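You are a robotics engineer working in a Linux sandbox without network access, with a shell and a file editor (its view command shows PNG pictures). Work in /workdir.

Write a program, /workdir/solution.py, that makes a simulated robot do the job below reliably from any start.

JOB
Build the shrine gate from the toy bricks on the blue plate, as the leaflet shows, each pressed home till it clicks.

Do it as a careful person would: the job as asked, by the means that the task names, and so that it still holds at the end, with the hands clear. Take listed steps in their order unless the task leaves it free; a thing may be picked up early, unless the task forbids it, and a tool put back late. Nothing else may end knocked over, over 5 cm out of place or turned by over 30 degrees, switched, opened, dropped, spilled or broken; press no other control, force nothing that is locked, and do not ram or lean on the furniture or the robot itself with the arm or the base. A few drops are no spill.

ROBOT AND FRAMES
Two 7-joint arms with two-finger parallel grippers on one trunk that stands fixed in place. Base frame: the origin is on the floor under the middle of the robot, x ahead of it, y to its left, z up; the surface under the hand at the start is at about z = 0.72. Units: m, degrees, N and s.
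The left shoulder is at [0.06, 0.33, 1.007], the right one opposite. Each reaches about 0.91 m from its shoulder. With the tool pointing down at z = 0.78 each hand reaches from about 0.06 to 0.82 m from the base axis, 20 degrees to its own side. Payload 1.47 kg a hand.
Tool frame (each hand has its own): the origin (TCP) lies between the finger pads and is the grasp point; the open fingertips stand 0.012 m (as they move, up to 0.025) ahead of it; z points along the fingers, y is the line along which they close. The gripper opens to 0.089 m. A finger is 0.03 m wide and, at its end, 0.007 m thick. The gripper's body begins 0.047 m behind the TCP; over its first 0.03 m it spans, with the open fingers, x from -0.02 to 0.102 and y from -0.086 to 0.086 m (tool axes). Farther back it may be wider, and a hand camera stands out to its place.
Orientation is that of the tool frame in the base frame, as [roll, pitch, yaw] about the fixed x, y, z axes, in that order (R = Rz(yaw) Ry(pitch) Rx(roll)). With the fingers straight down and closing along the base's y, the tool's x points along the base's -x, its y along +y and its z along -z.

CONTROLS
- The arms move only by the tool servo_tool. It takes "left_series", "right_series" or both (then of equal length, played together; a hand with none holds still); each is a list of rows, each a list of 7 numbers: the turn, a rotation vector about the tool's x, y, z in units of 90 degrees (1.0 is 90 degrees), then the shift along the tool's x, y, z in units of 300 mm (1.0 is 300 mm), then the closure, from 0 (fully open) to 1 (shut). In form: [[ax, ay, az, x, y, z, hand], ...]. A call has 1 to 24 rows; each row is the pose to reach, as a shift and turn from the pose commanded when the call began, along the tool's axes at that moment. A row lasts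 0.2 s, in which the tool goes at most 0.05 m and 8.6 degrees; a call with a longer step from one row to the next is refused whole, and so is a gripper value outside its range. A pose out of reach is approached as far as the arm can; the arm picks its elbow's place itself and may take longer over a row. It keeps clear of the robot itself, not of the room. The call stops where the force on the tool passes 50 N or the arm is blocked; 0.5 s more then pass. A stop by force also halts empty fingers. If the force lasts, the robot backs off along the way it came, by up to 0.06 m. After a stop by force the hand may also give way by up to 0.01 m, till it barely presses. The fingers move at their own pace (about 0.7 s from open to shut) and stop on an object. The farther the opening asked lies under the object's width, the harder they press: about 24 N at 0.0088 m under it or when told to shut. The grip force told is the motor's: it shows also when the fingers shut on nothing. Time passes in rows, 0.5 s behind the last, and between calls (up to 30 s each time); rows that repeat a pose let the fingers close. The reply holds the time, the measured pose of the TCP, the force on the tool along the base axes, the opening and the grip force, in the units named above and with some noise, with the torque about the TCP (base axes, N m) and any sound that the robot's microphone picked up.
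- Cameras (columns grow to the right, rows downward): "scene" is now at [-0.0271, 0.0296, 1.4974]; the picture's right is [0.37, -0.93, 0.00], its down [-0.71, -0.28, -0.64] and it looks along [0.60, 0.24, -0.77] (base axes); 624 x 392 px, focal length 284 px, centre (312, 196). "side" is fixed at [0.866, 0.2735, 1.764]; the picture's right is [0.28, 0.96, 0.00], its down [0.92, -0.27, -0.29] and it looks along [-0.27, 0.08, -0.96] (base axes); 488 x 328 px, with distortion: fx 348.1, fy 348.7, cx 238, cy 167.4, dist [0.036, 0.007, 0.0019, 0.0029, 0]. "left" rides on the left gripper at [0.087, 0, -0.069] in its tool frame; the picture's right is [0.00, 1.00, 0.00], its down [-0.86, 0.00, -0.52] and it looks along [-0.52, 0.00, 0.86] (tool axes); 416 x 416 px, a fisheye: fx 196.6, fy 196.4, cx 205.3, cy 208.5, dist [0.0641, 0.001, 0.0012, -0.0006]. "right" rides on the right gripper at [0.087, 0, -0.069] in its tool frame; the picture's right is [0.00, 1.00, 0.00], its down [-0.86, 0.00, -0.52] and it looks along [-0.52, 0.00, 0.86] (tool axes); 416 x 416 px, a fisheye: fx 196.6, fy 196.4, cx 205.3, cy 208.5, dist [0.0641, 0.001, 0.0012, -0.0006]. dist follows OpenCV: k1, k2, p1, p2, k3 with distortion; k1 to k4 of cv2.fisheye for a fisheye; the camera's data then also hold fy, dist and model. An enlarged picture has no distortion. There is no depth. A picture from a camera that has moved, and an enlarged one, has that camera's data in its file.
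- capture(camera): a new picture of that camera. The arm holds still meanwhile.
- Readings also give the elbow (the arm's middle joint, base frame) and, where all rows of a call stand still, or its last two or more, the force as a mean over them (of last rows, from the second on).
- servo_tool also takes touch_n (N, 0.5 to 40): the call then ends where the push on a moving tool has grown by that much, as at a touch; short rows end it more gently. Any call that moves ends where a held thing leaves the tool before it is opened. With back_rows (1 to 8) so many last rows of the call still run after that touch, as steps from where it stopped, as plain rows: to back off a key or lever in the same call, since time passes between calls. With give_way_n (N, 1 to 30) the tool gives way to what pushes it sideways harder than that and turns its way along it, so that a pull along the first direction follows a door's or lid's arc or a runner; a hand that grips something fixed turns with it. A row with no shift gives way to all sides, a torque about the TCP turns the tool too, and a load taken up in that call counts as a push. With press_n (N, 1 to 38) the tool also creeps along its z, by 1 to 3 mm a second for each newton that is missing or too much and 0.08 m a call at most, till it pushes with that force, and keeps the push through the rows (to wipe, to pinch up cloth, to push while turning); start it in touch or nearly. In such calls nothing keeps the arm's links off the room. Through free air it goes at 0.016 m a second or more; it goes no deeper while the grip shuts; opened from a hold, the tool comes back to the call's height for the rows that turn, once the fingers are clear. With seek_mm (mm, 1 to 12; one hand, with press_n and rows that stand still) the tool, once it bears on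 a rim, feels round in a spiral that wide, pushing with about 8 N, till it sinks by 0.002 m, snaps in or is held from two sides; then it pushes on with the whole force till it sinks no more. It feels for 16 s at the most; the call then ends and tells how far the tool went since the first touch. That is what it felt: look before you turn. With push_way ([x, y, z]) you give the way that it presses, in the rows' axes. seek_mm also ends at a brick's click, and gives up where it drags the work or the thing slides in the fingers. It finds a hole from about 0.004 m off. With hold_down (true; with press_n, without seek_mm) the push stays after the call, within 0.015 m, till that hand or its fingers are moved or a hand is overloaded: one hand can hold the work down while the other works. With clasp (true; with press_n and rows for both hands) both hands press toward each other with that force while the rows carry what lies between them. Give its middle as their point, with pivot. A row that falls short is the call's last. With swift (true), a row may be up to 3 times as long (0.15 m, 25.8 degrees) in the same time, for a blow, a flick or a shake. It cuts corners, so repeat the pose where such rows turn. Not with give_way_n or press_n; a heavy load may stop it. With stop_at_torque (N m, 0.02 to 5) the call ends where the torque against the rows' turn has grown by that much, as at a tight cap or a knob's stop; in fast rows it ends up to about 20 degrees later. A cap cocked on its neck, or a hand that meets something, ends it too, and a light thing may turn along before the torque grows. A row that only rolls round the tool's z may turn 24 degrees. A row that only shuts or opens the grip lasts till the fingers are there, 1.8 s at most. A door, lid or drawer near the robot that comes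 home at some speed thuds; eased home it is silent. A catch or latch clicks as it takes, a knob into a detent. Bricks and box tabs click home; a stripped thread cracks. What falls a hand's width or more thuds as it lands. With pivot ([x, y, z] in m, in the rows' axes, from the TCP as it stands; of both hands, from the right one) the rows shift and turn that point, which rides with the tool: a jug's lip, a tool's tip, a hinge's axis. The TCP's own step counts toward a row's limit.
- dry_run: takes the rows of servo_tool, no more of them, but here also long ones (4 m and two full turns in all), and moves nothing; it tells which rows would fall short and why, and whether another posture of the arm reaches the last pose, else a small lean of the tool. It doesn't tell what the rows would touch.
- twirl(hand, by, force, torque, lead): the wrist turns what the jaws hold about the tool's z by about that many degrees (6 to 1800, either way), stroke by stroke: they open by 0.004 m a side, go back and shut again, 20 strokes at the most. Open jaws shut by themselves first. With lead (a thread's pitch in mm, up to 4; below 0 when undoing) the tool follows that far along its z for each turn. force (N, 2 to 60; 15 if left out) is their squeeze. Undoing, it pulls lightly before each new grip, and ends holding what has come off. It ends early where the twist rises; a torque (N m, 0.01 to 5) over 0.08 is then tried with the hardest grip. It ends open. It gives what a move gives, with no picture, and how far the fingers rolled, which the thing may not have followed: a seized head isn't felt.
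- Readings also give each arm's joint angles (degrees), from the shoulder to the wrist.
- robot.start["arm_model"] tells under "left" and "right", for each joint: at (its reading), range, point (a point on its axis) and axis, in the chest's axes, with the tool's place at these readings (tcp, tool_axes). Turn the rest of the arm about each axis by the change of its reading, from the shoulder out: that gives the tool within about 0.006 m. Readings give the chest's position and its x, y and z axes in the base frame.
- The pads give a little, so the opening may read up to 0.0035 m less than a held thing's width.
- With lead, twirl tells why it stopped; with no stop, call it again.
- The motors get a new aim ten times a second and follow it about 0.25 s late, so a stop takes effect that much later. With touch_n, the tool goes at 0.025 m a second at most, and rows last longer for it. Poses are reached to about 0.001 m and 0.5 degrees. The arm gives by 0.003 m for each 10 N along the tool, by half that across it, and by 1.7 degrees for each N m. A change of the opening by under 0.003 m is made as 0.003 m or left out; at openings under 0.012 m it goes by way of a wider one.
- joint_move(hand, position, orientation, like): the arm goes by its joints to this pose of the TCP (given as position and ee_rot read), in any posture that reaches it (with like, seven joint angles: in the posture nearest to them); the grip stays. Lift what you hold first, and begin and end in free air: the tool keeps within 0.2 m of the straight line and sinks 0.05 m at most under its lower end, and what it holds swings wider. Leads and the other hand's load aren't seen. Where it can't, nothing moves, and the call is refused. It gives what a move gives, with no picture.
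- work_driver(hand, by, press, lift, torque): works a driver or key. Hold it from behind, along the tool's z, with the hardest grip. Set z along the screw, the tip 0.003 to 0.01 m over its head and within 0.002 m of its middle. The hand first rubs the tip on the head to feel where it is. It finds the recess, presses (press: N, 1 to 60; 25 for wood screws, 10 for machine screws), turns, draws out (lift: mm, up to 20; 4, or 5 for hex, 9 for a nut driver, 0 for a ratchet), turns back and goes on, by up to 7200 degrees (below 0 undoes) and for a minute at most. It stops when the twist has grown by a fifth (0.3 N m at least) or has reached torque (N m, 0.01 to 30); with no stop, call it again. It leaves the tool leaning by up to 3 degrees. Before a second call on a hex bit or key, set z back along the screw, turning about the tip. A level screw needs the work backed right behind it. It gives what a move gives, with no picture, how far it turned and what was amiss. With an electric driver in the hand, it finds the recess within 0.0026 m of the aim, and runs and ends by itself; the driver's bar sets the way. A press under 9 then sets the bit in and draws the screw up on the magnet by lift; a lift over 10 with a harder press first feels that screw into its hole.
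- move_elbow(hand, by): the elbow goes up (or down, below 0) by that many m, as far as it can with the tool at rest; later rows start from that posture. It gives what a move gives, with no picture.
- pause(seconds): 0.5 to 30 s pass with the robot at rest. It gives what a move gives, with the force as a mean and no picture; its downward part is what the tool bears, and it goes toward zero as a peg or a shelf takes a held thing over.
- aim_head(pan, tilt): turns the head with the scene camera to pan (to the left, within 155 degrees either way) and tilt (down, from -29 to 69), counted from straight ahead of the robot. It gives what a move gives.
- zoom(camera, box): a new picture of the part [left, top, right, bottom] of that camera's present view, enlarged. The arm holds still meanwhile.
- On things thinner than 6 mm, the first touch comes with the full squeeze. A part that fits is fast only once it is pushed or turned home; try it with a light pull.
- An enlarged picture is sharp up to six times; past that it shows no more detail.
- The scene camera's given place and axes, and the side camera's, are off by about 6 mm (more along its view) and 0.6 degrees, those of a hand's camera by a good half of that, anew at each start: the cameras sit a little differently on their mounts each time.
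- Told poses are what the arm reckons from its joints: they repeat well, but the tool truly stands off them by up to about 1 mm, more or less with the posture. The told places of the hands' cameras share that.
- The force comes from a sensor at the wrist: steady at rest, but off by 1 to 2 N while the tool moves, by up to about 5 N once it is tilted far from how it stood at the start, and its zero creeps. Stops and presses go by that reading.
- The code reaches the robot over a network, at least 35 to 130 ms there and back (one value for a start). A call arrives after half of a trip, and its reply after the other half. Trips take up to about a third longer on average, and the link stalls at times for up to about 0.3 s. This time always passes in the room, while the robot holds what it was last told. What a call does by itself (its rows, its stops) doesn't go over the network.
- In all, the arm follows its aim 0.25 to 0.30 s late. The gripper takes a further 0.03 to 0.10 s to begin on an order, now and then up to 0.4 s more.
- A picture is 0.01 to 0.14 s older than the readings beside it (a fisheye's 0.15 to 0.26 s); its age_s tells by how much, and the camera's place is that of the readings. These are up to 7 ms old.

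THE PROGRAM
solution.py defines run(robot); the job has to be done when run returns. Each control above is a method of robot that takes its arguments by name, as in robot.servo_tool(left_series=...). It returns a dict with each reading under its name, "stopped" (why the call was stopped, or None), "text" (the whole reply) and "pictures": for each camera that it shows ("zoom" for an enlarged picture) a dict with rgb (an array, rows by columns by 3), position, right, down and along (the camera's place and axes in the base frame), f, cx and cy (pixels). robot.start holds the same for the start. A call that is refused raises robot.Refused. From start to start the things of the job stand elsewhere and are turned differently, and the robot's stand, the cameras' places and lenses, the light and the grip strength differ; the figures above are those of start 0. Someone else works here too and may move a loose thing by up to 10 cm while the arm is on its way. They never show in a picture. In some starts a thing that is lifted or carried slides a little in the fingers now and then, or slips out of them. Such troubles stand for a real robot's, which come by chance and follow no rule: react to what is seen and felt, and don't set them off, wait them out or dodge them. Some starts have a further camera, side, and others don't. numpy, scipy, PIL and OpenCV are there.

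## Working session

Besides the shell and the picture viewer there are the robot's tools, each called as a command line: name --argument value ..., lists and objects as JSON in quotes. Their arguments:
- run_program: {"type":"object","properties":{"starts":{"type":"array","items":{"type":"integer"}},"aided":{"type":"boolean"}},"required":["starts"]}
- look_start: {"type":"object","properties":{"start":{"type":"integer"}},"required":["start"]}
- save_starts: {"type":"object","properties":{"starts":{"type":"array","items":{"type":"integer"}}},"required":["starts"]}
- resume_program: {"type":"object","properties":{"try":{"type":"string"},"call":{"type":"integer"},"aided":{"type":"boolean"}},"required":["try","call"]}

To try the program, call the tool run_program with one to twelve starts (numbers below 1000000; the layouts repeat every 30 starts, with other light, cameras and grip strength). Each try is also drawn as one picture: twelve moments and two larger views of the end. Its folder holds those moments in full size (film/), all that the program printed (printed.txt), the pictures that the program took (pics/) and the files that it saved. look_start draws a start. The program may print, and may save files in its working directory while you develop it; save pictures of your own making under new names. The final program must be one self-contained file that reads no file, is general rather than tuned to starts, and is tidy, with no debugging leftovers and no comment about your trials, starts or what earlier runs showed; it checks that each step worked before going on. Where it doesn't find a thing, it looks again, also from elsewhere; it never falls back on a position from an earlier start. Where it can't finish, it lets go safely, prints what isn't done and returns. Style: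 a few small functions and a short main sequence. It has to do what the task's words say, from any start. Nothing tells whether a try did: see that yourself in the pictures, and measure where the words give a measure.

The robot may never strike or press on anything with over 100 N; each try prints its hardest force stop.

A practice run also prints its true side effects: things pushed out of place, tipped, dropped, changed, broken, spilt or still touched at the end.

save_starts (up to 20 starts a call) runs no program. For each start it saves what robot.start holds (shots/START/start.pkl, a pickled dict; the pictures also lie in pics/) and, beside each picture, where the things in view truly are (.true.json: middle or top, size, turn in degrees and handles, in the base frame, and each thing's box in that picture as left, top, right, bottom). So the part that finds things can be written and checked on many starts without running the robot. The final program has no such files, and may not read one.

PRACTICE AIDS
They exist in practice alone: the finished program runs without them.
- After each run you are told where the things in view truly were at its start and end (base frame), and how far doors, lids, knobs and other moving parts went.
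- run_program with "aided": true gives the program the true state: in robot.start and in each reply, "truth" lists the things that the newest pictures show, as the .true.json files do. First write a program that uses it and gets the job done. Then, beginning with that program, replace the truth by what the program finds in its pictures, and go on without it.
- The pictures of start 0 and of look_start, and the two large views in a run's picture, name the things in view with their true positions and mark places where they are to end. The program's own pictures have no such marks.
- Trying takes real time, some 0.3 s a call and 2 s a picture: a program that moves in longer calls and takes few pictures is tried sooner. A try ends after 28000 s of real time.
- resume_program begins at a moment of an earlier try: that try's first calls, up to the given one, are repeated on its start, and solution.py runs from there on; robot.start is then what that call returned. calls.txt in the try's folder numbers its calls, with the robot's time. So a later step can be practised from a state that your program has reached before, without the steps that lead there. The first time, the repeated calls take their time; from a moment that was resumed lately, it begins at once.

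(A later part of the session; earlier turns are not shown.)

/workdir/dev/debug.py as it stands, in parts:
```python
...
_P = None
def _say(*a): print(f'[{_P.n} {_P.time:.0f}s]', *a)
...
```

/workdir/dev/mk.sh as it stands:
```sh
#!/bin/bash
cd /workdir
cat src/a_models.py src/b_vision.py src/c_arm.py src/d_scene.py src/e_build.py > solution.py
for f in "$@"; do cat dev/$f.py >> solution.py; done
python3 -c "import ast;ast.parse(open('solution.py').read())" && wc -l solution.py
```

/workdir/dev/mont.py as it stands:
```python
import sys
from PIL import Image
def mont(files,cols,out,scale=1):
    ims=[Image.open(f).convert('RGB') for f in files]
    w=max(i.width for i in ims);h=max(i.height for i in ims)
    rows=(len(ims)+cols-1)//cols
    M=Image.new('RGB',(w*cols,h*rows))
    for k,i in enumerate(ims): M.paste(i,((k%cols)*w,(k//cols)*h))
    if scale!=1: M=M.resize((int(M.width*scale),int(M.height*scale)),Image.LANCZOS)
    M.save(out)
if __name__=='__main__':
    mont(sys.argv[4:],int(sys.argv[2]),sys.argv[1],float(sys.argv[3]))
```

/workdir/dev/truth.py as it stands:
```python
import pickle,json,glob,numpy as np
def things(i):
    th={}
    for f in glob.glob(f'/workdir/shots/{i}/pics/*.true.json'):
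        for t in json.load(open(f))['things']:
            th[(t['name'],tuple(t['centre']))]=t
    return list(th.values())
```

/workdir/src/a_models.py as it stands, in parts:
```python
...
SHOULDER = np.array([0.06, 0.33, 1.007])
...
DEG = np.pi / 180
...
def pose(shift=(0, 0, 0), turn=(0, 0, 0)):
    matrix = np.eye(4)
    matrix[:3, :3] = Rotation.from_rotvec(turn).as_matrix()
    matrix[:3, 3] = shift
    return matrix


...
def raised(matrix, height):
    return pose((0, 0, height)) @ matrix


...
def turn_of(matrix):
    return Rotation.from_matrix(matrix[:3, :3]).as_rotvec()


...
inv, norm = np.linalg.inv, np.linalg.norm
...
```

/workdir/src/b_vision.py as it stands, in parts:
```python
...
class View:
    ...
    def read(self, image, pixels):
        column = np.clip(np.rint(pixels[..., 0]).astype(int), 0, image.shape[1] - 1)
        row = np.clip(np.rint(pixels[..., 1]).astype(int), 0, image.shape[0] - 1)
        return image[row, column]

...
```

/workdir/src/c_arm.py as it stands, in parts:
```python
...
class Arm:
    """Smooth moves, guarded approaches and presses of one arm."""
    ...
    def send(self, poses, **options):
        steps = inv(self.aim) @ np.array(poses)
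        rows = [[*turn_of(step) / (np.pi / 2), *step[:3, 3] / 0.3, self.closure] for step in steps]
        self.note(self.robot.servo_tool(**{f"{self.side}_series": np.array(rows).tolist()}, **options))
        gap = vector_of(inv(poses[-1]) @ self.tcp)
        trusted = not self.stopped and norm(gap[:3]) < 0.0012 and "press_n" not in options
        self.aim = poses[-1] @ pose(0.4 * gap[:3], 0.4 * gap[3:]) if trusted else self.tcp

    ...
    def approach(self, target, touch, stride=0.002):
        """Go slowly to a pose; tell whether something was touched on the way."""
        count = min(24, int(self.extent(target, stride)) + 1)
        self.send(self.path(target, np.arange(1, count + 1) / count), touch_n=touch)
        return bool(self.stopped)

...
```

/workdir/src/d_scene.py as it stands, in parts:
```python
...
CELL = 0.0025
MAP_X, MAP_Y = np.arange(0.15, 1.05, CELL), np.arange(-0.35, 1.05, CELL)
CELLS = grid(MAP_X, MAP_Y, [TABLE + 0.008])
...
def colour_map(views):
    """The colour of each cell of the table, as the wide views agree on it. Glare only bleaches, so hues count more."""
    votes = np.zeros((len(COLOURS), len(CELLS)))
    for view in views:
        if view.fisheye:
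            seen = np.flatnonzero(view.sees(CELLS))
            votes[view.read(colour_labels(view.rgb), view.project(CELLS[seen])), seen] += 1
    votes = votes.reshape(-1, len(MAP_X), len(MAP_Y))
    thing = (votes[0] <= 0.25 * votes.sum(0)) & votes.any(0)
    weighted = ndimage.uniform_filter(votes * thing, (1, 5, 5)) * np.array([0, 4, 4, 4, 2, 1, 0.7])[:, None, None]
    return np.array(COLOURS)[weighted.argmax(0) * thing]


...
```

View /workdir/dev/m1.png

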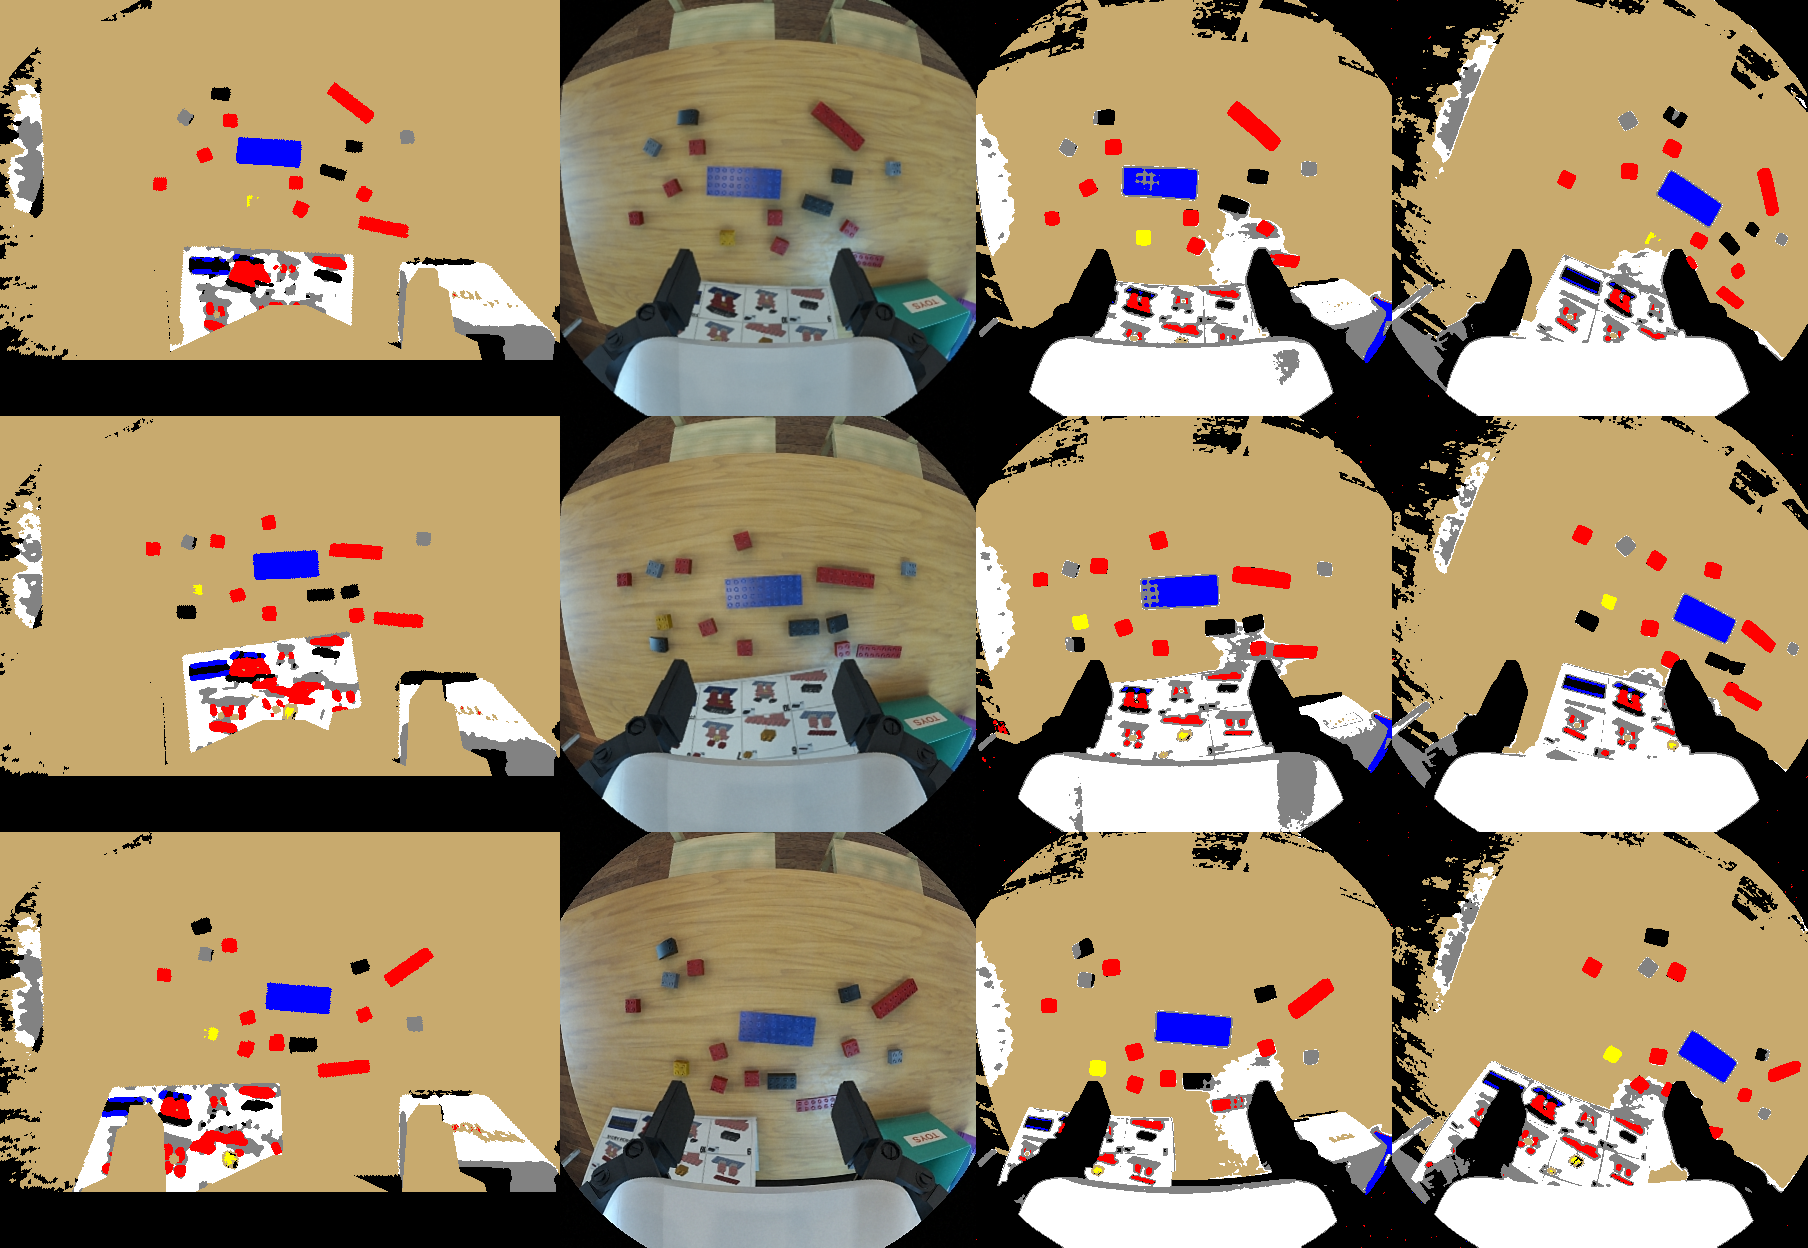

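```bash
cd /workdir; python3 - <<'E'
s=open('src/d_scene.py').read()
s=s.replace('''    thing = (votes[0] <= 0.25 * votes.sum(0)) & votes.any(0)
''','''    votes[-1] += ~votes.any(0)
    thing = (votes[0] <= 0.25 * votes.sum(0)) | (votes[1:4].max(0) >= 0.5 * votes.sum(0))
''')
s=s.replace('np.arange(0.15, 1.05, CELL), np.arange(-0.35, 1.05, CELL)','np.arange(0.25, 1.0, CELL), np.arange(-0.25, 0.92, CELL)')
open('src/d_scene.py','w').write(s)
E
python3 dev/t3.py | cut -c1-330; dev/mk.sh debug
```

```text
0.8 0.84 0.91 0.97 0.89 0.94 0 rms 0.61 [-0.24 -0.39  1.3  -0.21 -0.04 -0.26]
r43x23:0.42 r25x18:0.34 r130x40:0.62 r45x40:0.71 r42x38:0.74 r40x35:0.72 r46x42:0.71 r43x35:0.71 r144x40:0.65 r45x38:0.69 y30x22:0.35 y40x33:0.70 g102x28:0.00 g54x33:0.00 g97x33:0.00 g39x38:0.75 g39x37:0.66 b53x17:0.38 b68x33:0.68 b48x35:0.69 b49x34:0.69 
  1.1/-0 0.9/-0 0.6/-0 1.2/-0 0.4/0 1.0/-0 1.4/1 1.0/-0 1.4/1 1.0/0 1.4/0 0.9/-0 0.5/-0 1.1/-0 EXTRA red 2x2 brick [0.26 0.91] 2.6 0.9 10.9
0.66 0.67 0.76 0.96 0.87 0.93 31 rms 0.31 [ 0.04  1.16 -2.72 -0.15 -0.33 -0.32]
r128x39:0.54 r38x37:0.66 r43x38:0.59 r43x40:0.64 r47x36:0.61 r139x38:0.58 r43x37:0.57 r40x35:0.61 y38x33:0.57 g35x35:0.59 g39x35:0.61 b78x23:0.27 b45x30:0.67 b67x33:0.56 b47x34:0.66 
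  0.3/0 1.0/-0 0.8/0 0.6/1 0.2/-0 0.5/1 2.2/-0 0.7/1 0.8/-1 0.8/0 0.6/-0 0.9/-1 1.0/-1 0.8/1 2.3 0.8 8.5
0.8 0.81 0.79 0.96 0.88 0.94 37 rms 0.88 [ 0.63 -0.58  2.24  0.17 -0.01 -0.36]
r57x15:0.00 r133x37:0.56 r41x38:0.71 r43x39:0.62 r40x40:0.66 r40x38:0.60 r45x36:0.59 r144x39:0.61 r42x42:0.64 y37x30:0.55 g95x25:0.00 g230x67:0.00 g40x27:0.34 g40x40:0.60 g38x37:0.64 b200x76:0.00 b68x38:0.67 b45x32:0.65 b48x35:0.60 
  1.3/0 0.3/-1 0.2/-1 2.0/1 0.8/-0 0.3/-1 1.7/-0 2.2/2 1.3/1 0.6/-0 0.4/-0 0.7/-0 0.4/-0 2.2/0 2.5 0.9 8.5
0.81 0.81 0.86 0.97 0.89 0.92 42 rms 0.62 [ 0.88 -3.8  -6.73 -0.   -0.06  0.19]
r138x36:0.60 r45x40:0.62 r45x39:0.65 r48x33:0.67 r40x35:0.64 r44x39:0.64 r40x37:0.61 r142x44:0.58 y37x35:0.62 g123x20:0.00 g206x35:0.00 g100x17:0.00 g35x35:0.64 g37x37:0.68 b128x19:0.00 b68x30:0.61 b40x30:0.63 b47x32:0.65 
  2.3/1 1.5/-1 1.7/0 2.1/1 1.5/0 0.8/-0 1.7/-0 1.4/0 2.1/-1 3.2/-1 2.0/-0 2.1/-1 1.6/-1 2.3/-1 3.0 1.3 9.1
0.88 0.87 0.81 0.96 0.88 0.94 53 rms 0.4 [ 1.34 -2.98  0.39 -0.25  0.01 -0.07]
r133x37:0.68 r44x43:0.77 r43x42:0.76 r43x38:0.69 r43x42:0.72 r144x46:0.70 r48x35:0.68 r42x38:0.73 y40x35:0.67 g100x20:0.00 g58x37:0.00 g81x30:0.00 g25x15:0.00 g25x17:0.43 g40x37:0.72 g36x33:0.70 b53x19:0.40 b40x13:0.00 b70x38:0.74 b46x34:0.73 b51x39:0.70 
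  0.4/0 0.4/0 0.7/0 0.4/2 0.5/0 0.4/1 0.5/-1 0.6/1 0.3/0 0.5/-1 1.4/-0 0.8/1 0.8/1 0.1/-1 EXTRA grey 2x2 brick [0.42 0.45] 2.6 0.9 9.5
0.81 0.87 0.84 0.96 0.87 0.93 54 rms 0.43 [ 1.33  0.47 -0.96 -0.03  0.11 -0.06]
r79x21:0.00 r131x36:0.67 r40x37:0.67 r40x37:0.73 r43x37:0.68 r141x39:0.67 r48x35:0.69 r42x38:0.72 r45x40:0.71 y23x20:0.44 y35x30:0.72 g33x15:0.00 g37x32:0.75 g38x35:0.64 b190x54:0.00 b48x32:0.71 b67x30:0.66 b46x33:0.68 
  0.8/0 0.6/-0 0.6/0 0.9/-0 0.5/-0 0.4/-0 0.4/0 0.3/-0 0.9/-0 1.0/0 0.4/0 0.7/0 0.5/-0 0.5/1 EXTRA yellow 2x2 brick [0.31 0.32] 2.5 0.8 9.5
971 solution.py
```

run_program --starts '[0]' --aided true

```text
start 0: the program ran to its end; ended at 225 s after 129 calls; force stops 0; side effects: none; picture: runs/010_start0/film.png
truly, at the start (base frame, m): blue base plate middle [0.696, 0.366, 0.725], turned 110.0 degrees; grey two-by-two brick middle [0.549, 0.57, 0.732], turned -62.0 degrees; grey two-by-two brick middle [0.653, -0.012, 0.732], turned -119.0 degrees; red two-by-two brick middle [0.557, 0.437, 0.732], turned -73.0 degrees; red two-by-two brick middle [0.61, 0.609, 0.732], turned -119.0 degrees; red two-by-two brick middle [0.602, 0.275, 0.732], turned -95.0 degrees; red two-by-two brick middle [0.483, 0.258, 0.732], turned -110.0 degrees; red two-by-eight building plate middle [0.463, 0.069, 0.725], turned -79.0 degrees; yellow two-by-two brick middle [0.517, 0.516, 0.732], turned -93.0 degrees; red two-by-two brick middle [0.705, 0.507, 0.732], turned -84.0 degrees; red two-by-two brick middle [0.646, 0.521, 0.732], turned 101.0 degrees; red two-by-eight brick middle [0.698, 0.097, 0.732], turned 76.0 degrees; black two-by-four brick middle [0.626, 0.199, 0.732], turned -108.0 degrees; black two-by-three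 sloped brick middle [0.7, 0.21, 0.732], turned -64.0 degrees; black two-by-three sloped brick middle [0.698, 0.567, 0.732], turned 86.0 degrees; leaflet middle [0.378, 0.575, 0.853], turned 91.0 degrees
truly, at the end (base frame, m): blue base plate middle [0.686, 0.365, 0.725], turned 110.0 degrees; grey two-by-two brick middle [0.675, 0.395, 0.738], turned -159.0 degrees; grey two-by-two brick middle [0.697, 0.335, 0.738], turned -70.0 degrees; red two-by-two brick middle [0.675, 0.395, 0.757], turned -160.0 degrees; red two-by-two brick middle [0.61, 0.609, 0.732], turned -119.0 degrees; red two-by-two brick middle [0.602, 0.275, 0.732], turned -95.0 degrees; red two-by-two brick middle [0.483, 0.258, 0.732], turned -110.0 degrees; red two-by-eight building plate middle [0.463, 0.069, 0.725], turned -79.0 degrees; yellow two-by-two brick middle [0.517, 0.516, 0.732], turned -93.0 degrees; red two-by-two brick middle [0.705, 0.507, 0.732], turned -84.0 degrees; red two-by-two brick middle [0.647, 0.521, 0.732], turned 102.0 degrees; red two-by-eight brick middle [0.698, 0.097, 0.732], turned 76.0 degrees; black two-by-four brick middle [0.626, 0.199, 0.732], turned -108.0 degrees; black two-by-three sloped brick middle [0.7, 0.21, 0.732], turned -64.0 degrees; black two-by-three sloped brick middle [0.698, 0.567, 0.732], turned 86.0 degrees; leaflet middle [0.378, 0.575, 0.853], turned 91.0 degrees
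1} z=0.7570 d [ 2.3  0.5 -3.7] F [-1.0, -0.2, 19.3] w 0.0317  click
[93 170s]     {'press_n': 1, 'give_way_n': 1} z=0.7575 d [-5.5 -0.1  0.5] F [0.3, 0.0, 0.5] w 0.0317  
[94 171s]     {} z=0.7570 d [ 0.5  0.1 -0.5] F [0.1, -0.1, -0.1] w 0.0425  
[96 173s] inspect base [ 2.05  2.33  0.28 -0.    0.01  0.07] ['0.92', '0.89'] cpu 0.2
[96 173s] ==== STEP 2 red 2x2 brick
[96 173s] PICK red 2x2 brick [556.91 437.77] polar [508.46  12.24 750.9    4.57   0.02  -0.02]
[102 184s]     {'touch_n': 4} z=0.7508 d [-0.04  0.17  0.11] F [0.2, -0.1, -0.1] w 0.0425  
[103 186s]     {} z=0.7506 d [-0.12  0.   -0.13] F [0.2, 0.0, 0.0] w 0.0317  
[104 187s] pick moved [-0.07  0.62 -0.21  0.02  0.02 -0.01] w 0.0317 ['0.84'] cpu 0.2
[108 194s] sight held [ 0.06  0.9   0.04  0.01 -0.1  -0.05] base [-0.62  0.18 -0.19  0.01 -0.   -0.06] z 0.7200 seat z 0.7763 ['0.72', '0.92'] cpu 0.2
[110 197s]     {'touch_n': 4} z=0.7847 d [-0.22 -0.14 -0.64] F [0.1, -0.2, -0.3] w 0.0317  
[111 197s] sight held [ 0.   -0.23  0.12  0.01 -0.07 -0.04] base [ 0.2   0.39 -0.21  0.    0.    0.01] z 0.7198 seat z 0.7760 ['0.72', '0.91'] cpu 0.2
[113 200s]     {'touch_n': 3} z=0.7805 d [ 0.76 -0.03  6.48] F [0.1, -0.2, 0.0] w 0.0317 stopped in row 7 (left hand): the force on th 
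[114 203s]     {'press_n': 20, 'give_way_n': 1} z=0.7757 d [ 1.2 -0.3 -4.8] F [-0.1, -0.5, 15.3] w 0.0317  click
[115 205s]     {'press_n': 1, 'give_way_n': 1} z=0.7758 d [-4.3 -0.1  0.1] F [0.3, -1.0, 2.1] w 0.0317  
[116 206s]     {} z=0.7747 d [-0.4  0.3 -1.1] F [0.1, -0.1, -0.3] w 0.0425  
[118 207s] inspect base [ 0.81  2.09 -0.27  0.01 -0.05  0.3 ] ['0.86', '0.82'] cpu 0.1
[118 207s] ==== STEP 3 red 2x2 brick
[118 207s] PICK red 2x2 brick [645.36 521.52] polar [615.89  18.12 750.71  -6.94   0.02  -0.01]
[123 216s]     {'touch_n': 4} z=0.7507 d [ 0.63 -0.25  0.01] F [0.0, -0.1, -0.1] w 0.0425  
[124 218s]     {} z=0.7506 d [-0.02 -0.35 -0.09] F [0.1, -0.1, 0.0] w 0.0317  
[125 219s]     {} z=0.8019 d [-0.31 -0.51 -0.1 ] F [-0.2, -0.1, -0.2] w 0.0 stopped in row 3 (left hand): the held thing  
[125 219s] pick FAILED the move was stopped: stopped in row 3 (left hand): the held thing left the tool; the commanded pose is now the measured one ['0.85']
Trying again: the move was stopped: stopped in row 3 (left hand): the held thing left the tool; the commanded pose is now the measured one.
[128 223s] put_down FAILED the red 2x2 brick is not in the fingers []
Not done: the red 2x2 brick is not in the fingers.
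[129 225s] end; cpu 27
```

```bash
cd /workdir; head -60 runs/010_start0/printed.txt | cut -c1-230; ls runs/010_start0 | head -60 | tr '\n' ' '
```

```text
[14 24s] find_base [697.33 366.97 720.02] 110.0 [] cpu 2.4
[23 43s] calibrate rms 0.16 [-1.6  -0.54  1.2  -0.27  0.18  0.04] [] cpu 0.0
[23 43s] find_base [695.64 366.95 719.83] 110.0 [] cpu 2.2
[23 43s] find_pieces red2x8plate(0.464,0.070,102) red2x2brick(0.482,0.258,160) red2x2brick(0.557,0.438,107) red2x2brick(0.602,0.275,86) red2x2brick(0.610,0.610,61) red2x2brick(0.646,0.522,101) red2x8brick(0.699,0.098,76) red2x2bri
[23 43s] ==== STEP 0 grey 2x2 brick
[23 43s] PICK grey 2x2 brick [548.89 570.64] polar [544.9   26.21 750.87   1.44   0.01  -0.02]
[29 62s]     {'touch_n': 4} z=0.7512 d [-0.33  0.05  0.52] F [0.1, 0.0, -0.1] w 0.042  
[30 63s]     {} z=0.7513 d [-0.2   0.03  0.41] F [0.0, 0.0, -0.2] w 0.0317  
[31 64s] pick moved [-0.68 -0.08 -0.18 -0.01  0.02 -0.19] w 0.0317 ['0.85'] cpu 0.2
[34 71s] sight held [-0.47  0.01 -0.03 -0.    0.36 -0.08] base [-0.11  0.01 -0.02 -0.   -0.01 -0.01] z 0.7198 seat z 0.7575 ['0.73', '0.96'] cpu 0.2
[36 74s]     {'touch_n': 4} z=0.7663 d [-0.02  0.36 -0.16] F [-0.1, -0.1, -0.3] w 0.0317  
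[37 74s] sight held [ 0.02 -0.01  0.1   0.    0.14 -0.03] base [-0.1   0.22 -0.01  0.    0.    0.  ] z 0.7198 seat z 0.7573 ['0.75', '0.91'] cpu 0.2
[39 77s]     {'touch_n': 3} z=0.7617 d [0.28 0.23 6.35] F [-0.1, 0.1, 0.0] w 0.0317 stopped in row 7 (left hand): the force on th 
[40 80s]     {'press_n': 20, 'give_way_n': 1} z=0.7572 d [ 2.9 -0.1 -4.5] F [-2.8, -0.3, 20.3] w 0.0317  click
[41 82s]     {'press_n': 1, 'give_way_n': 1} z=0.7577 d [-5.6 -0.5  0.5] F [0.9, 0.1, 2.2] w 0.0317  
[42 83s]     {} z=0.7570 d [-1.1 -0.3 -0.7] F [0.2, -0.1, 0.1] w 0.0425  
[44 84s] inspect base [-0.21  2.73 -0.04  0.02 -0.01  0.14] ['0.94', '0.89'] cpu 0.3
[44 84s] ==== STEP 1 grey 2x2 brick
[44 84s] PICK grey 2x2 brick [653.45 -11.35] polar [684.6  -29.91 750.16   0.81  -0.    -0.06]
[49 94s]     {'touch_n': 4} z=0.7516 d [ 0.18 -0.89  0.91] F [0.0, -0.3, 0.0] w 0.0425  
[50 95s]     {} z=0.7511 d [-0.5  0.3 -0.5] F [0.0, -0.1, 0.2] w 0.0317  
[51 96s] pick moved [ 0.05  0.42  0.53  0.06 -0.   -0.23] w 0.0317 ['0.89'] cpu 0.2
[53 100s] sight FAILED the base plate is not where it was seen ['0.76', '0.47']
Trying again: the base plate is not where it was seen.
[57 108s]     {'touch_n': 2.5} z=0.7513 d [ 0.41 -0.07  3.13] F [-0.1, -0.1, 0.4] w 0.0317 stopped in row 9 (left hand): the force on th 
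[58 109s]     {} z=0.7512 d [ 0.  -0.1 -0.1] F [0.1, -0.2, -0.1] w 0.0425  
[59 110s] put_down [599.9  353.43] [] cpu 0.7
[69 123s] find_base [692.64 365.78 720.2 ] 110.2 [] cpu 2.3
[69 123s] find_pieces red2x2brick(0.318,0.348,-87) red2x8plate(0.463,0.070,101) red2x2brick(0.557,0.438,107) red2x2brick(0.602,0.275,85) red2x2brick(0.610,0.610,61) red2x2brick(0.645,0.522,101) red2x8brick(0.699,0.098,76) red2x2br
[69 123s] PICK grey 2x2 brick [600.43 353.18] polar [540.92   2.46 750.85  19.75   0.02  -0.04]
[74 140s]     {'touch_n': 4} z=0.7507 d [0.13 0.02 0.01] F [0.1, 0.0, -0.1] w 0.0425  
[75 141s]     {} z=0.7509 d [0.28 0.31 0.21] F [0.1, -0.1, -0.1] w 0.0317  
[76 142s] pick moved [ 0.01  0.29 -0.17  0.05 -0.    0.24] w 0.0317 ['0.80'] cpu 0.2
[78 147s] sight held [ 0.02  1.17 -0.26  0.   -0.13  0.13] base [-0.02 -0.13 -0.13 -0.    0.    0.02] z 0.7201 seat z 0.7574 ['0.76', '0.94'] cpu 0.2
[80 150s]     {'touch_n': 4} z=0.7663 d [ 0.05  0.07 -0.14] F [0.0, 0.0, 0.0] w 0.0317  
[81 150s] sight held [ 0.03 -0.01 -0.02  0.   -0.03 -0.06] base [-0.15 -0.06 -0.07 -0.   -0.    0.05] z 0.7200 seat z 0.7574 ['0.75', '0.86'] cpu 0.2
[83 154s]     {'touch_n': 3} z=0.7615 d [0.21 0.09 6.11] F [0.3, -0.2, 0.4] w 0.0317 stopped in row 7 (left hand): the force on th 
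[84 156s]     {'press_n': 20, 'give_way_n': 1} z=0.7611 d [ 3.2  0.  -0.4] F [-2.5, 0.0, 20.4] w 0.0317  
[85 158s]     {'press_n': 1, 'give_way_n': 1} z=0.7613 d [-5.6  0.3  0.2] F [-0.6, 0.0, 2.4] w 0.0317  
[88 162s]     {'touch_n': 4} z=0.7669 d [-0.39 -0.81  0.51] F [0.2, -0.2, -0.2] w 0.0317  
[89 162s] sight held [ 0.   -0.03  0.05  0.   -0.06 -0.04] base [ 0.22  2.01 -0.09 -0.   -0.   -0.14] z 0.7199 seat z 0.7573 ['0.75', '0.86'] cpu 0.1
[91 166s]     {'touch_n': 3} z=0.7607 d [ 0.46 -0.55  5.44] F [0.3, -0.2, 0.2] w 0.0317 stopped in row 7 (left hand): the force on th 
[92 168s]     {'press_n': 20, 'give_way_n': 1} z=0.7570 d [ 2.3  0.5 -3.7] F [-1.0, -0.2, 19.3] w 0.0317  click
[93 170s]     {'press_n': 1, 'give_way_n': 1} z=0.7575 d [-5.5 -0.1  0.5] F [0.3, 0.0, 0.5] w 0.0317  
[94 171s]     {} z=0.7570 d [ 0.5  0.1 -0.5] F [0.1, -0.1, -0.1] w 0.0425  
[96 173s] inspect base [ 2.05  2.33  0.28 -0.    0.01  0.07] ['0.92', '0.89'] cpu 0.2
[96 173s] ==== STEP 2 red 2x2 brick
[96 173s] PICK red 2x2 brick [556.91 437.77] polar [508.46  12.24 750.9    4.57   0.02  -0.02]
[102 184s]     {'touch_n': 4} z=0.7508 d [-0.04  0.17  0.11] F [0.2, -0.1, -0.1] w 0.0425  
[103 186s]     {} z=0.7506 d [-0.12  0.   -0.13] F [0.2, 0.0, 0.0] w 0.0317  
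[104 187s] pick moved [-0.07  0.62 -0.21  0.02  0.02 -0.01] w 0.0317 ['0.84'] cpu 0.2
[108 194s] sight held [ 0.06  0.9   0.04  0.01 -0.1  -0.05] base [-0.62  0.18 -0.19  0.01 -0.   -0.06] z 0.7200 seat z 0.7763 ['0.72', '0.92'] cpu 0.2
[110 197s]     {'touch_n': 4} z=0.7847 d [-0.22 -0.14 -0.64] F [0.1, -0.2, -0.3] w 0.0317  
[111 197s] sight held [ 0.   -0.23  0.12  0.01 -0.07 -0.04] base [ 0.2   0.39 -0.21  0.    0.    0.01] z 0.7198 seat z 0.7760 ['0.72', '0.91'] cpu 0.2
[113 200s]     {'touch_n': 3} z=0.7805 d [ 0.76 -0.03  6.48] F [0.1, -0.2, 0.0] w 0.0317 stopped in row 7 (left hand): the force on th 
[114 203s]     {'press_n': 20, 'give_way_n': 1} z=0.7757 d [ 1.2 -0.3 -4.8] F [-0.1, -0.5, 15.3] w 0.0317  click
[115 205s]     {'press_n': 1, 'give_way_n': 1} z=0.7758 d [-4.3 -0.1  0.1] F [0.3, -1.0, 2.1] w 0.0317  
[116 206s]     {} z=0.7747 d [-0.4  0.3 -1.1] F [0.1, -0.1, -0.3] w 0.0425  
[118 207s] inspect base [ 0.81  2.09 -0.27  0.01 -0.05  0.3 ] ['0.86', '0.82'] cpu 0.1
[118 207s] ==== STEP 3 red 2x2 brick
calls.txt film film.png log.pkl ov_023_1.jpg ov_023_2.jpg ov_023_3.jpg ov_023_4.jpg ov_023_5.jpg ov_027_1.jpg ov_034_1.jpg ov_034_2.jpg ov_037_1.jpg ov_037_2.jpg ov_044_1.jpg ov_044_2.jpg ov_047_1.jpg ov_053_1.jpg ov_053_2.jpg ov_072_1.jpg ov_078_1.jpg ov_078_2.jpg ov_081_1.jpg ov_081_2.jpg ov_089_1.jpg ov_089_2.jpg ov_096_1.jpg ov_096_2.jpg ov_100_1.jpg ov_108_1.jpg ov_108_2.jpg ov_111_1.jpg ov_111_2.jpg ov_118_1.jpg ov_118_2.jpg ov_121_1.jpg pics printed.txt solution.py 
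```

```bash
cd /workdir/runs/010_start0; python3 ../../dev/mont.py ../../dev/m1.png 3 0.7 ov_053_2.jpg ov_081_1.jpg ov_081_2.jpg ov_027_1.jpg ov_111_2.jpg ov_118_1.jpg
```

```text
(no output)
```

View /workdir/dev/m1.png

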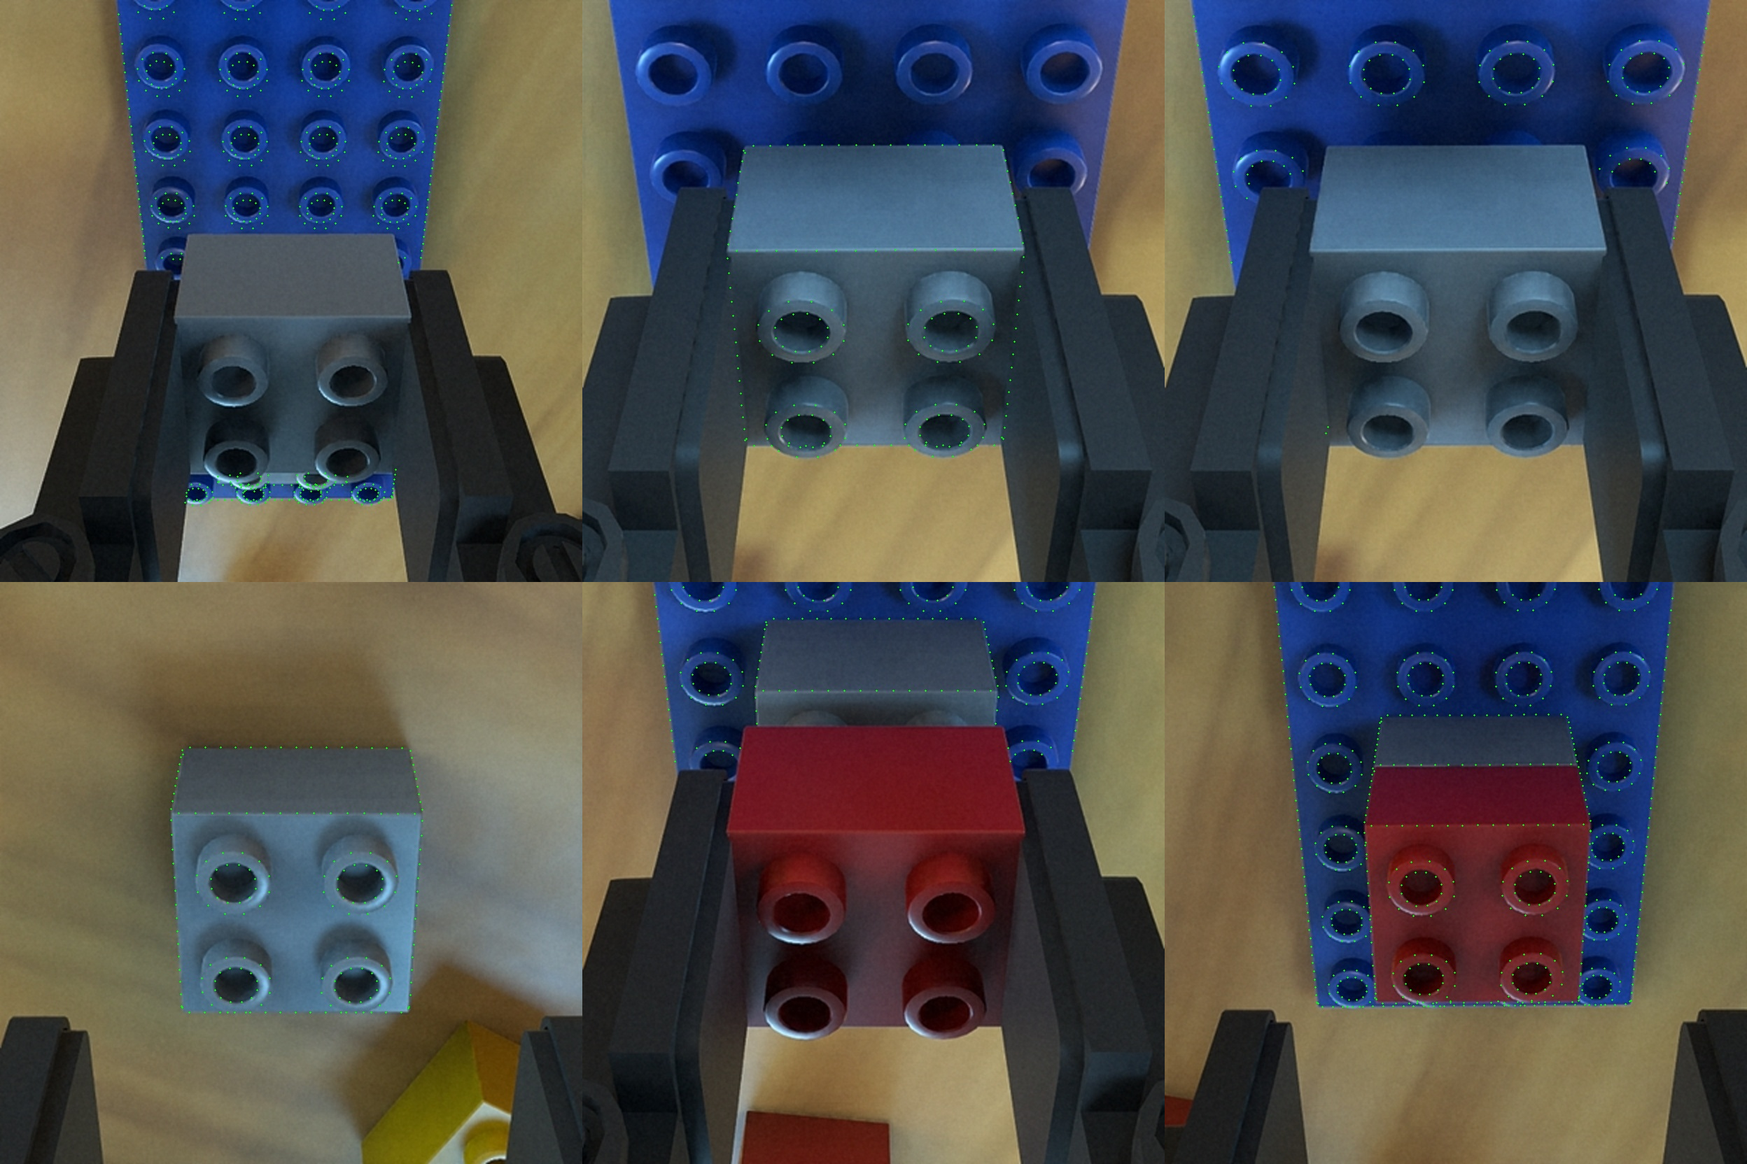

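```bash
cd /workdir; cat > dev/exp.py <<'E'

def _run(robot):
    arm=Arm(robot,'left');arm.closure=1
    out=lambda: np.r_[arm.tcp[:2,3]-SHOULDER[:2],0]/norm(arm.tcp[:2,3]-SHOULDER[:2])
    def show(tag): _say(tag,(arm.tcp[:3,3]-p0)*1e3,'rot',turn_of(arm.tcp@inv(T0))/DEG)
    T0=arm.tcp.copy();p0=arm.tcp[:3,3].copy()
    arm.approach(raised(arm.aim,-0.0095),touch=2,stride=0.001);show('touch')
    def ramp(F,k,depth,n=20):
        way=np.array([0,0,-1])-k*out();a=arm.aim
        arm.send([pose(way*depth*(i+1)/n)@a for i in range(n)],touch_n=F)
        print(_P.log[-1][2]['text'][:400].replace('\n',' | '))
    ramp(20,0.35,0.03);show('ramp')
    for k in (0.35,0.25,0.45):
        ramp(20,k,0.03);show(f'ramp {k}')
    for k in (0.35,0.35):
        way=arm.aim[:3,:3].T@(np.array([0,0,-1])-k*out())
        arm.send([arm.aim]*8,press_n=20,give_way_n=1,push_way=(way/norm(way)).tolist());show('press')
        arm.send([raised(arm.aim,-0.001*i) for i in range(1,6)],touch_n=1);show('relax')
    way=arm.aim[:3,:3].T@(np.array([0,0,-1])-0.35*out())
    arm.send([arm.aim]*8,press_n=20,push_way=(way/norm(way)).tolist());show('press')
    arm.send([arm.aim]*8,press_n=1,push_way=(way/norm(way)).tolist());show('relax')
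    a=arm.aim
    for d in (0.005,0.01,0.015,0.02,0.01,0):
        arm.aim=a if d==0.005 else last
        last=pose((np.array([0,0,-1])-0.35*out())*d)@a
        arm.send([last]*3);show(f'plain {d} {arm.force}')
E
dev/mk.sh debug exp
```

```text
997 solution.py
```

resume_program --try "runs/010_start0" --call 38

```text
start 0: the program ran to its end; ended at 108 s after 17 calls; force stops 0; side effects: gate is still touched; picture: runs/011_start0/film.png
truly, at the start (base frame, m): blue base plate middle [0.696, 0.366, 0.725], turned 110.0 degrees; grey two-by-two brick middle [0.549, 0.57, 0.732], turned -62.0 degrees; grey two-by-two brick middle [0.653, -0.012, 0.732], turned -119.0 degrees; red two-by-two brick middle [0.557, 0.437, 0.732], turned -73.0 degrees; red two-by-two brick middle [0.61, 0.609, 0.732], turned -119.0 degrees; red two-by-two brick middle [0.602, 0.275, 0.732], turned -95.0 degrees; red two-by-two brick middle [0.483, 0.258, 0.732], turned -110.0 degrees; red two-by-eight building plate middle [0.463, 0.069, 0.725], turned -79.0 degrees; yellow two-by-two brick middle [0.517, 0.516, 0.732], turned -93.0 degrees; red two-by-two brick middle [0.705, 0.507, 0.732], turned -84.0 degrees; red two-by-two brick middle [0.646, 0.521, 0.732], turned 101.0 degrees; red two-by-eight brick middle [0.698, 0.097, 0.732], turned 76.0 degrees; black two-by-four brick middle [0.626, 0.199, 0.732], turned -108.0 degrees; black two-by-three sloped brick middle [0.7, 0.21, 0.732], turned -64.0 degrees; black two-by-three sloped brick middle [0.698, 0.567, 0.732], turned 86.0 degrees; leaflet middle [0.378, 0.575, 0.853], turned 91.0 degrees
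truly, at the end (base frame, m): blue base plate middle [0.694, 0.365, 0.726], turned 110.0 degrees; grey two-by-two brick middle [0.683, 0.395, 0.738], turned -160.0 degrees; grey two-by-two brick middle [0.653, -0.012, 0.732], turned -119.0 degrees; red two-by-two brick middle [0.557, 0.437, 0.732], turned -73.0 degrees; red two-by-two brick middle [0.61, 0.609, 0.732], turned -119.0 degrees; red two-by-two brick middle [0.602, 0.275, 0.732], turned -95.0 degrees; red two-by-two brick middle [0.483, 0.258, 0.732], turned -110.0 degrees; red two-by-eight building plate middle [0.463, 0.069, 0.725], turned -79.0 degrees; yellow two-by-two brick middle [0.517, 0.516, 0.732], turned -93.0 degrees; red two-by-two brick middle [0.705, 0.507, 0.732], turned -84.0 degrees; red two-by-two brick middle [0.646, 0.521, 0.732], turned 101.0 degrees; red two-by-eight brick middle [0.698, 0.097, 0.732], turned 76.0 degrees; black two-by-four brick middle [0.626, 0.199, 0.732], turned -108.0 degrees; black two-by-three sloped brick middle [0.7, 0.21, 0.732], turned -64.0 degrees; black two-by-three sloped brick middle [0.698, 0.567, 0.732], turned 86.0 degrees; leaflet middle [0.378, 0.575, 0.853], turned 91.0 degrees
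: [-180.0, -0.2, 127.2] | right_force: [-0.2, 0.4,
[4 87s] ramp 0.25 [-1.6 -1.3 -8.5] rot [-0.06 -0.13 -0.4 ]
[5 90s]     {'touch_n': 20} z=0.7573 d [13.03  2.12 30.  ] F [-0.3, -0.1, 1.1] w 0.0317 stopped in row 12 (left hand): the force on t 
time: 89.6 | left_position: [0.6828, 0.3964, 0.7573] | left_ee_rot: [-179.7, -0.7, -70.0] | left_force: [-0.3, -0.1, 1.1] | left_moment: [0.07, 0.0, 0.01] | left_gripper_width: 0.0317 | left_grip_force: 23.9 | left_joint angles: [-15.9, 45.6, 12.2, 87.5, -10.9, 47.6, -69.9] | left_elbow: [0.299, 0.3861, 1.1749] | right_position: [0.6329, -0.3873, 1.0804] | right_ee_rot: [-180.0, -0.2, 127.2] | right_force: [0.0, 0.2, -
[5 90s] ramp 0.45 [-2.  -0.6 -8.5] rot [-0.06 -0.13 -0.4 ]
[6 92s]     {'press_n': 20, 'give_way_n': 1, 'push_way': [-0.09096512077533545, 0.3255888330208553, 0.9411255275543462]} z=0.7569 d [ 0.2 -0.2 -0.4] F [5.7, 0.5, 18.4] w 0.0317  
[6 92s] press [-1.8 -0.8 -8.9] rot [ 0.28 -0.75 -0.29]
[7 93s]     {'touch_n': 1} z=0.7570 d [-0.1  0.   5.1] F [-0.3, 0.0, 0.8] w 0.0317 stopped in row 3 (left hand): the force on th 
[7 93s] relax [-1.9 -0.8 -8.8] rot [ 0.28 -0.75 -0.29]
[8 95s]     {'press_n': 20, 'give_way_n': 1, 'push_way': [-0.08998612832564282, 0.336899007397273, 0.9372307909600992]} z=0.7568 d [-0.7 -0.4 -0.2] F [5.5, 0.4, 17.9] w 0.0317  
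[8 95s] press [-2.6 -1.2 -9. ] rot [ 0.36 -1.25 -0.29]
[9 96s]     {'touch_n': 1} z=0.7569 d [-0.1  0.   5.1] F [-0.1, 0.0, 0.3] w 0.0317 stopped in row 2 (left hand): the force on th 
[9 96s] relax [-2.7 -1.2 -8.9] rot [ 0.36 -1.25 -0.29]
[10 98s]     {'press_n': 20, 'push_way': [-0.09179222295318189, 0.3450206222294575, 0.9340957970367446]} z=0.7567 d [ 0.   0.  -0.2] F [-4.1, -0.7, 22.2] w 0.0317  
[10 98s] press [-2.7 -1.2 -9.1] rot [ 0.44 -1.76 -0.28]
[11 101s]     {'press_n': 1, 'push_way': [-0.09179222295318189, 0.3450206222294575, 0.9340957970367446]} z=0.7568 d [ 0.3 -0.2  0.1] F [0.6, 0.3, 2.1] w 0.0317  
[11 101s] relax [-2.4 -1.4 -9. ] rot [ 0.37 -1.57 -0.18]
[12 102s] plain 0.005 [1.2, 0.0, 6.7] [-2.6 -1.4 -9.1] rot [ 0.4  -1.66 -0.28]
[13 103s] plain 0.01 [-1.0, 0.1, 13.9] [-2.6 -1.4 -9.1] rot [ 0.4  -1.66 -0.28]
[14 104s] plain 0.015 [-0.2, 0.0, 19.8] [-2.7 -1.4 -9.1] rot [ 0.44 -1.76 -0.28]
[15 105s] plain 0.02 [-1.4, 0.2, 25.5] [-2.8 -1.5 -9.3] rot [ 0.57 -2.13 -0.27]
[16 107s] plain 0.01 [0.4, 0.4, 12.8] [-2.8 -1.5 -9.3] rot [ 0.57 -2.13 -0.27]
[17 108s] plain 0 [-0.5, 0.3, 1.3] [-2.8 -1.4 -9. ] rot [ 0.3  -1.38 -0.18]
[17 108s] end; cpu 1
```

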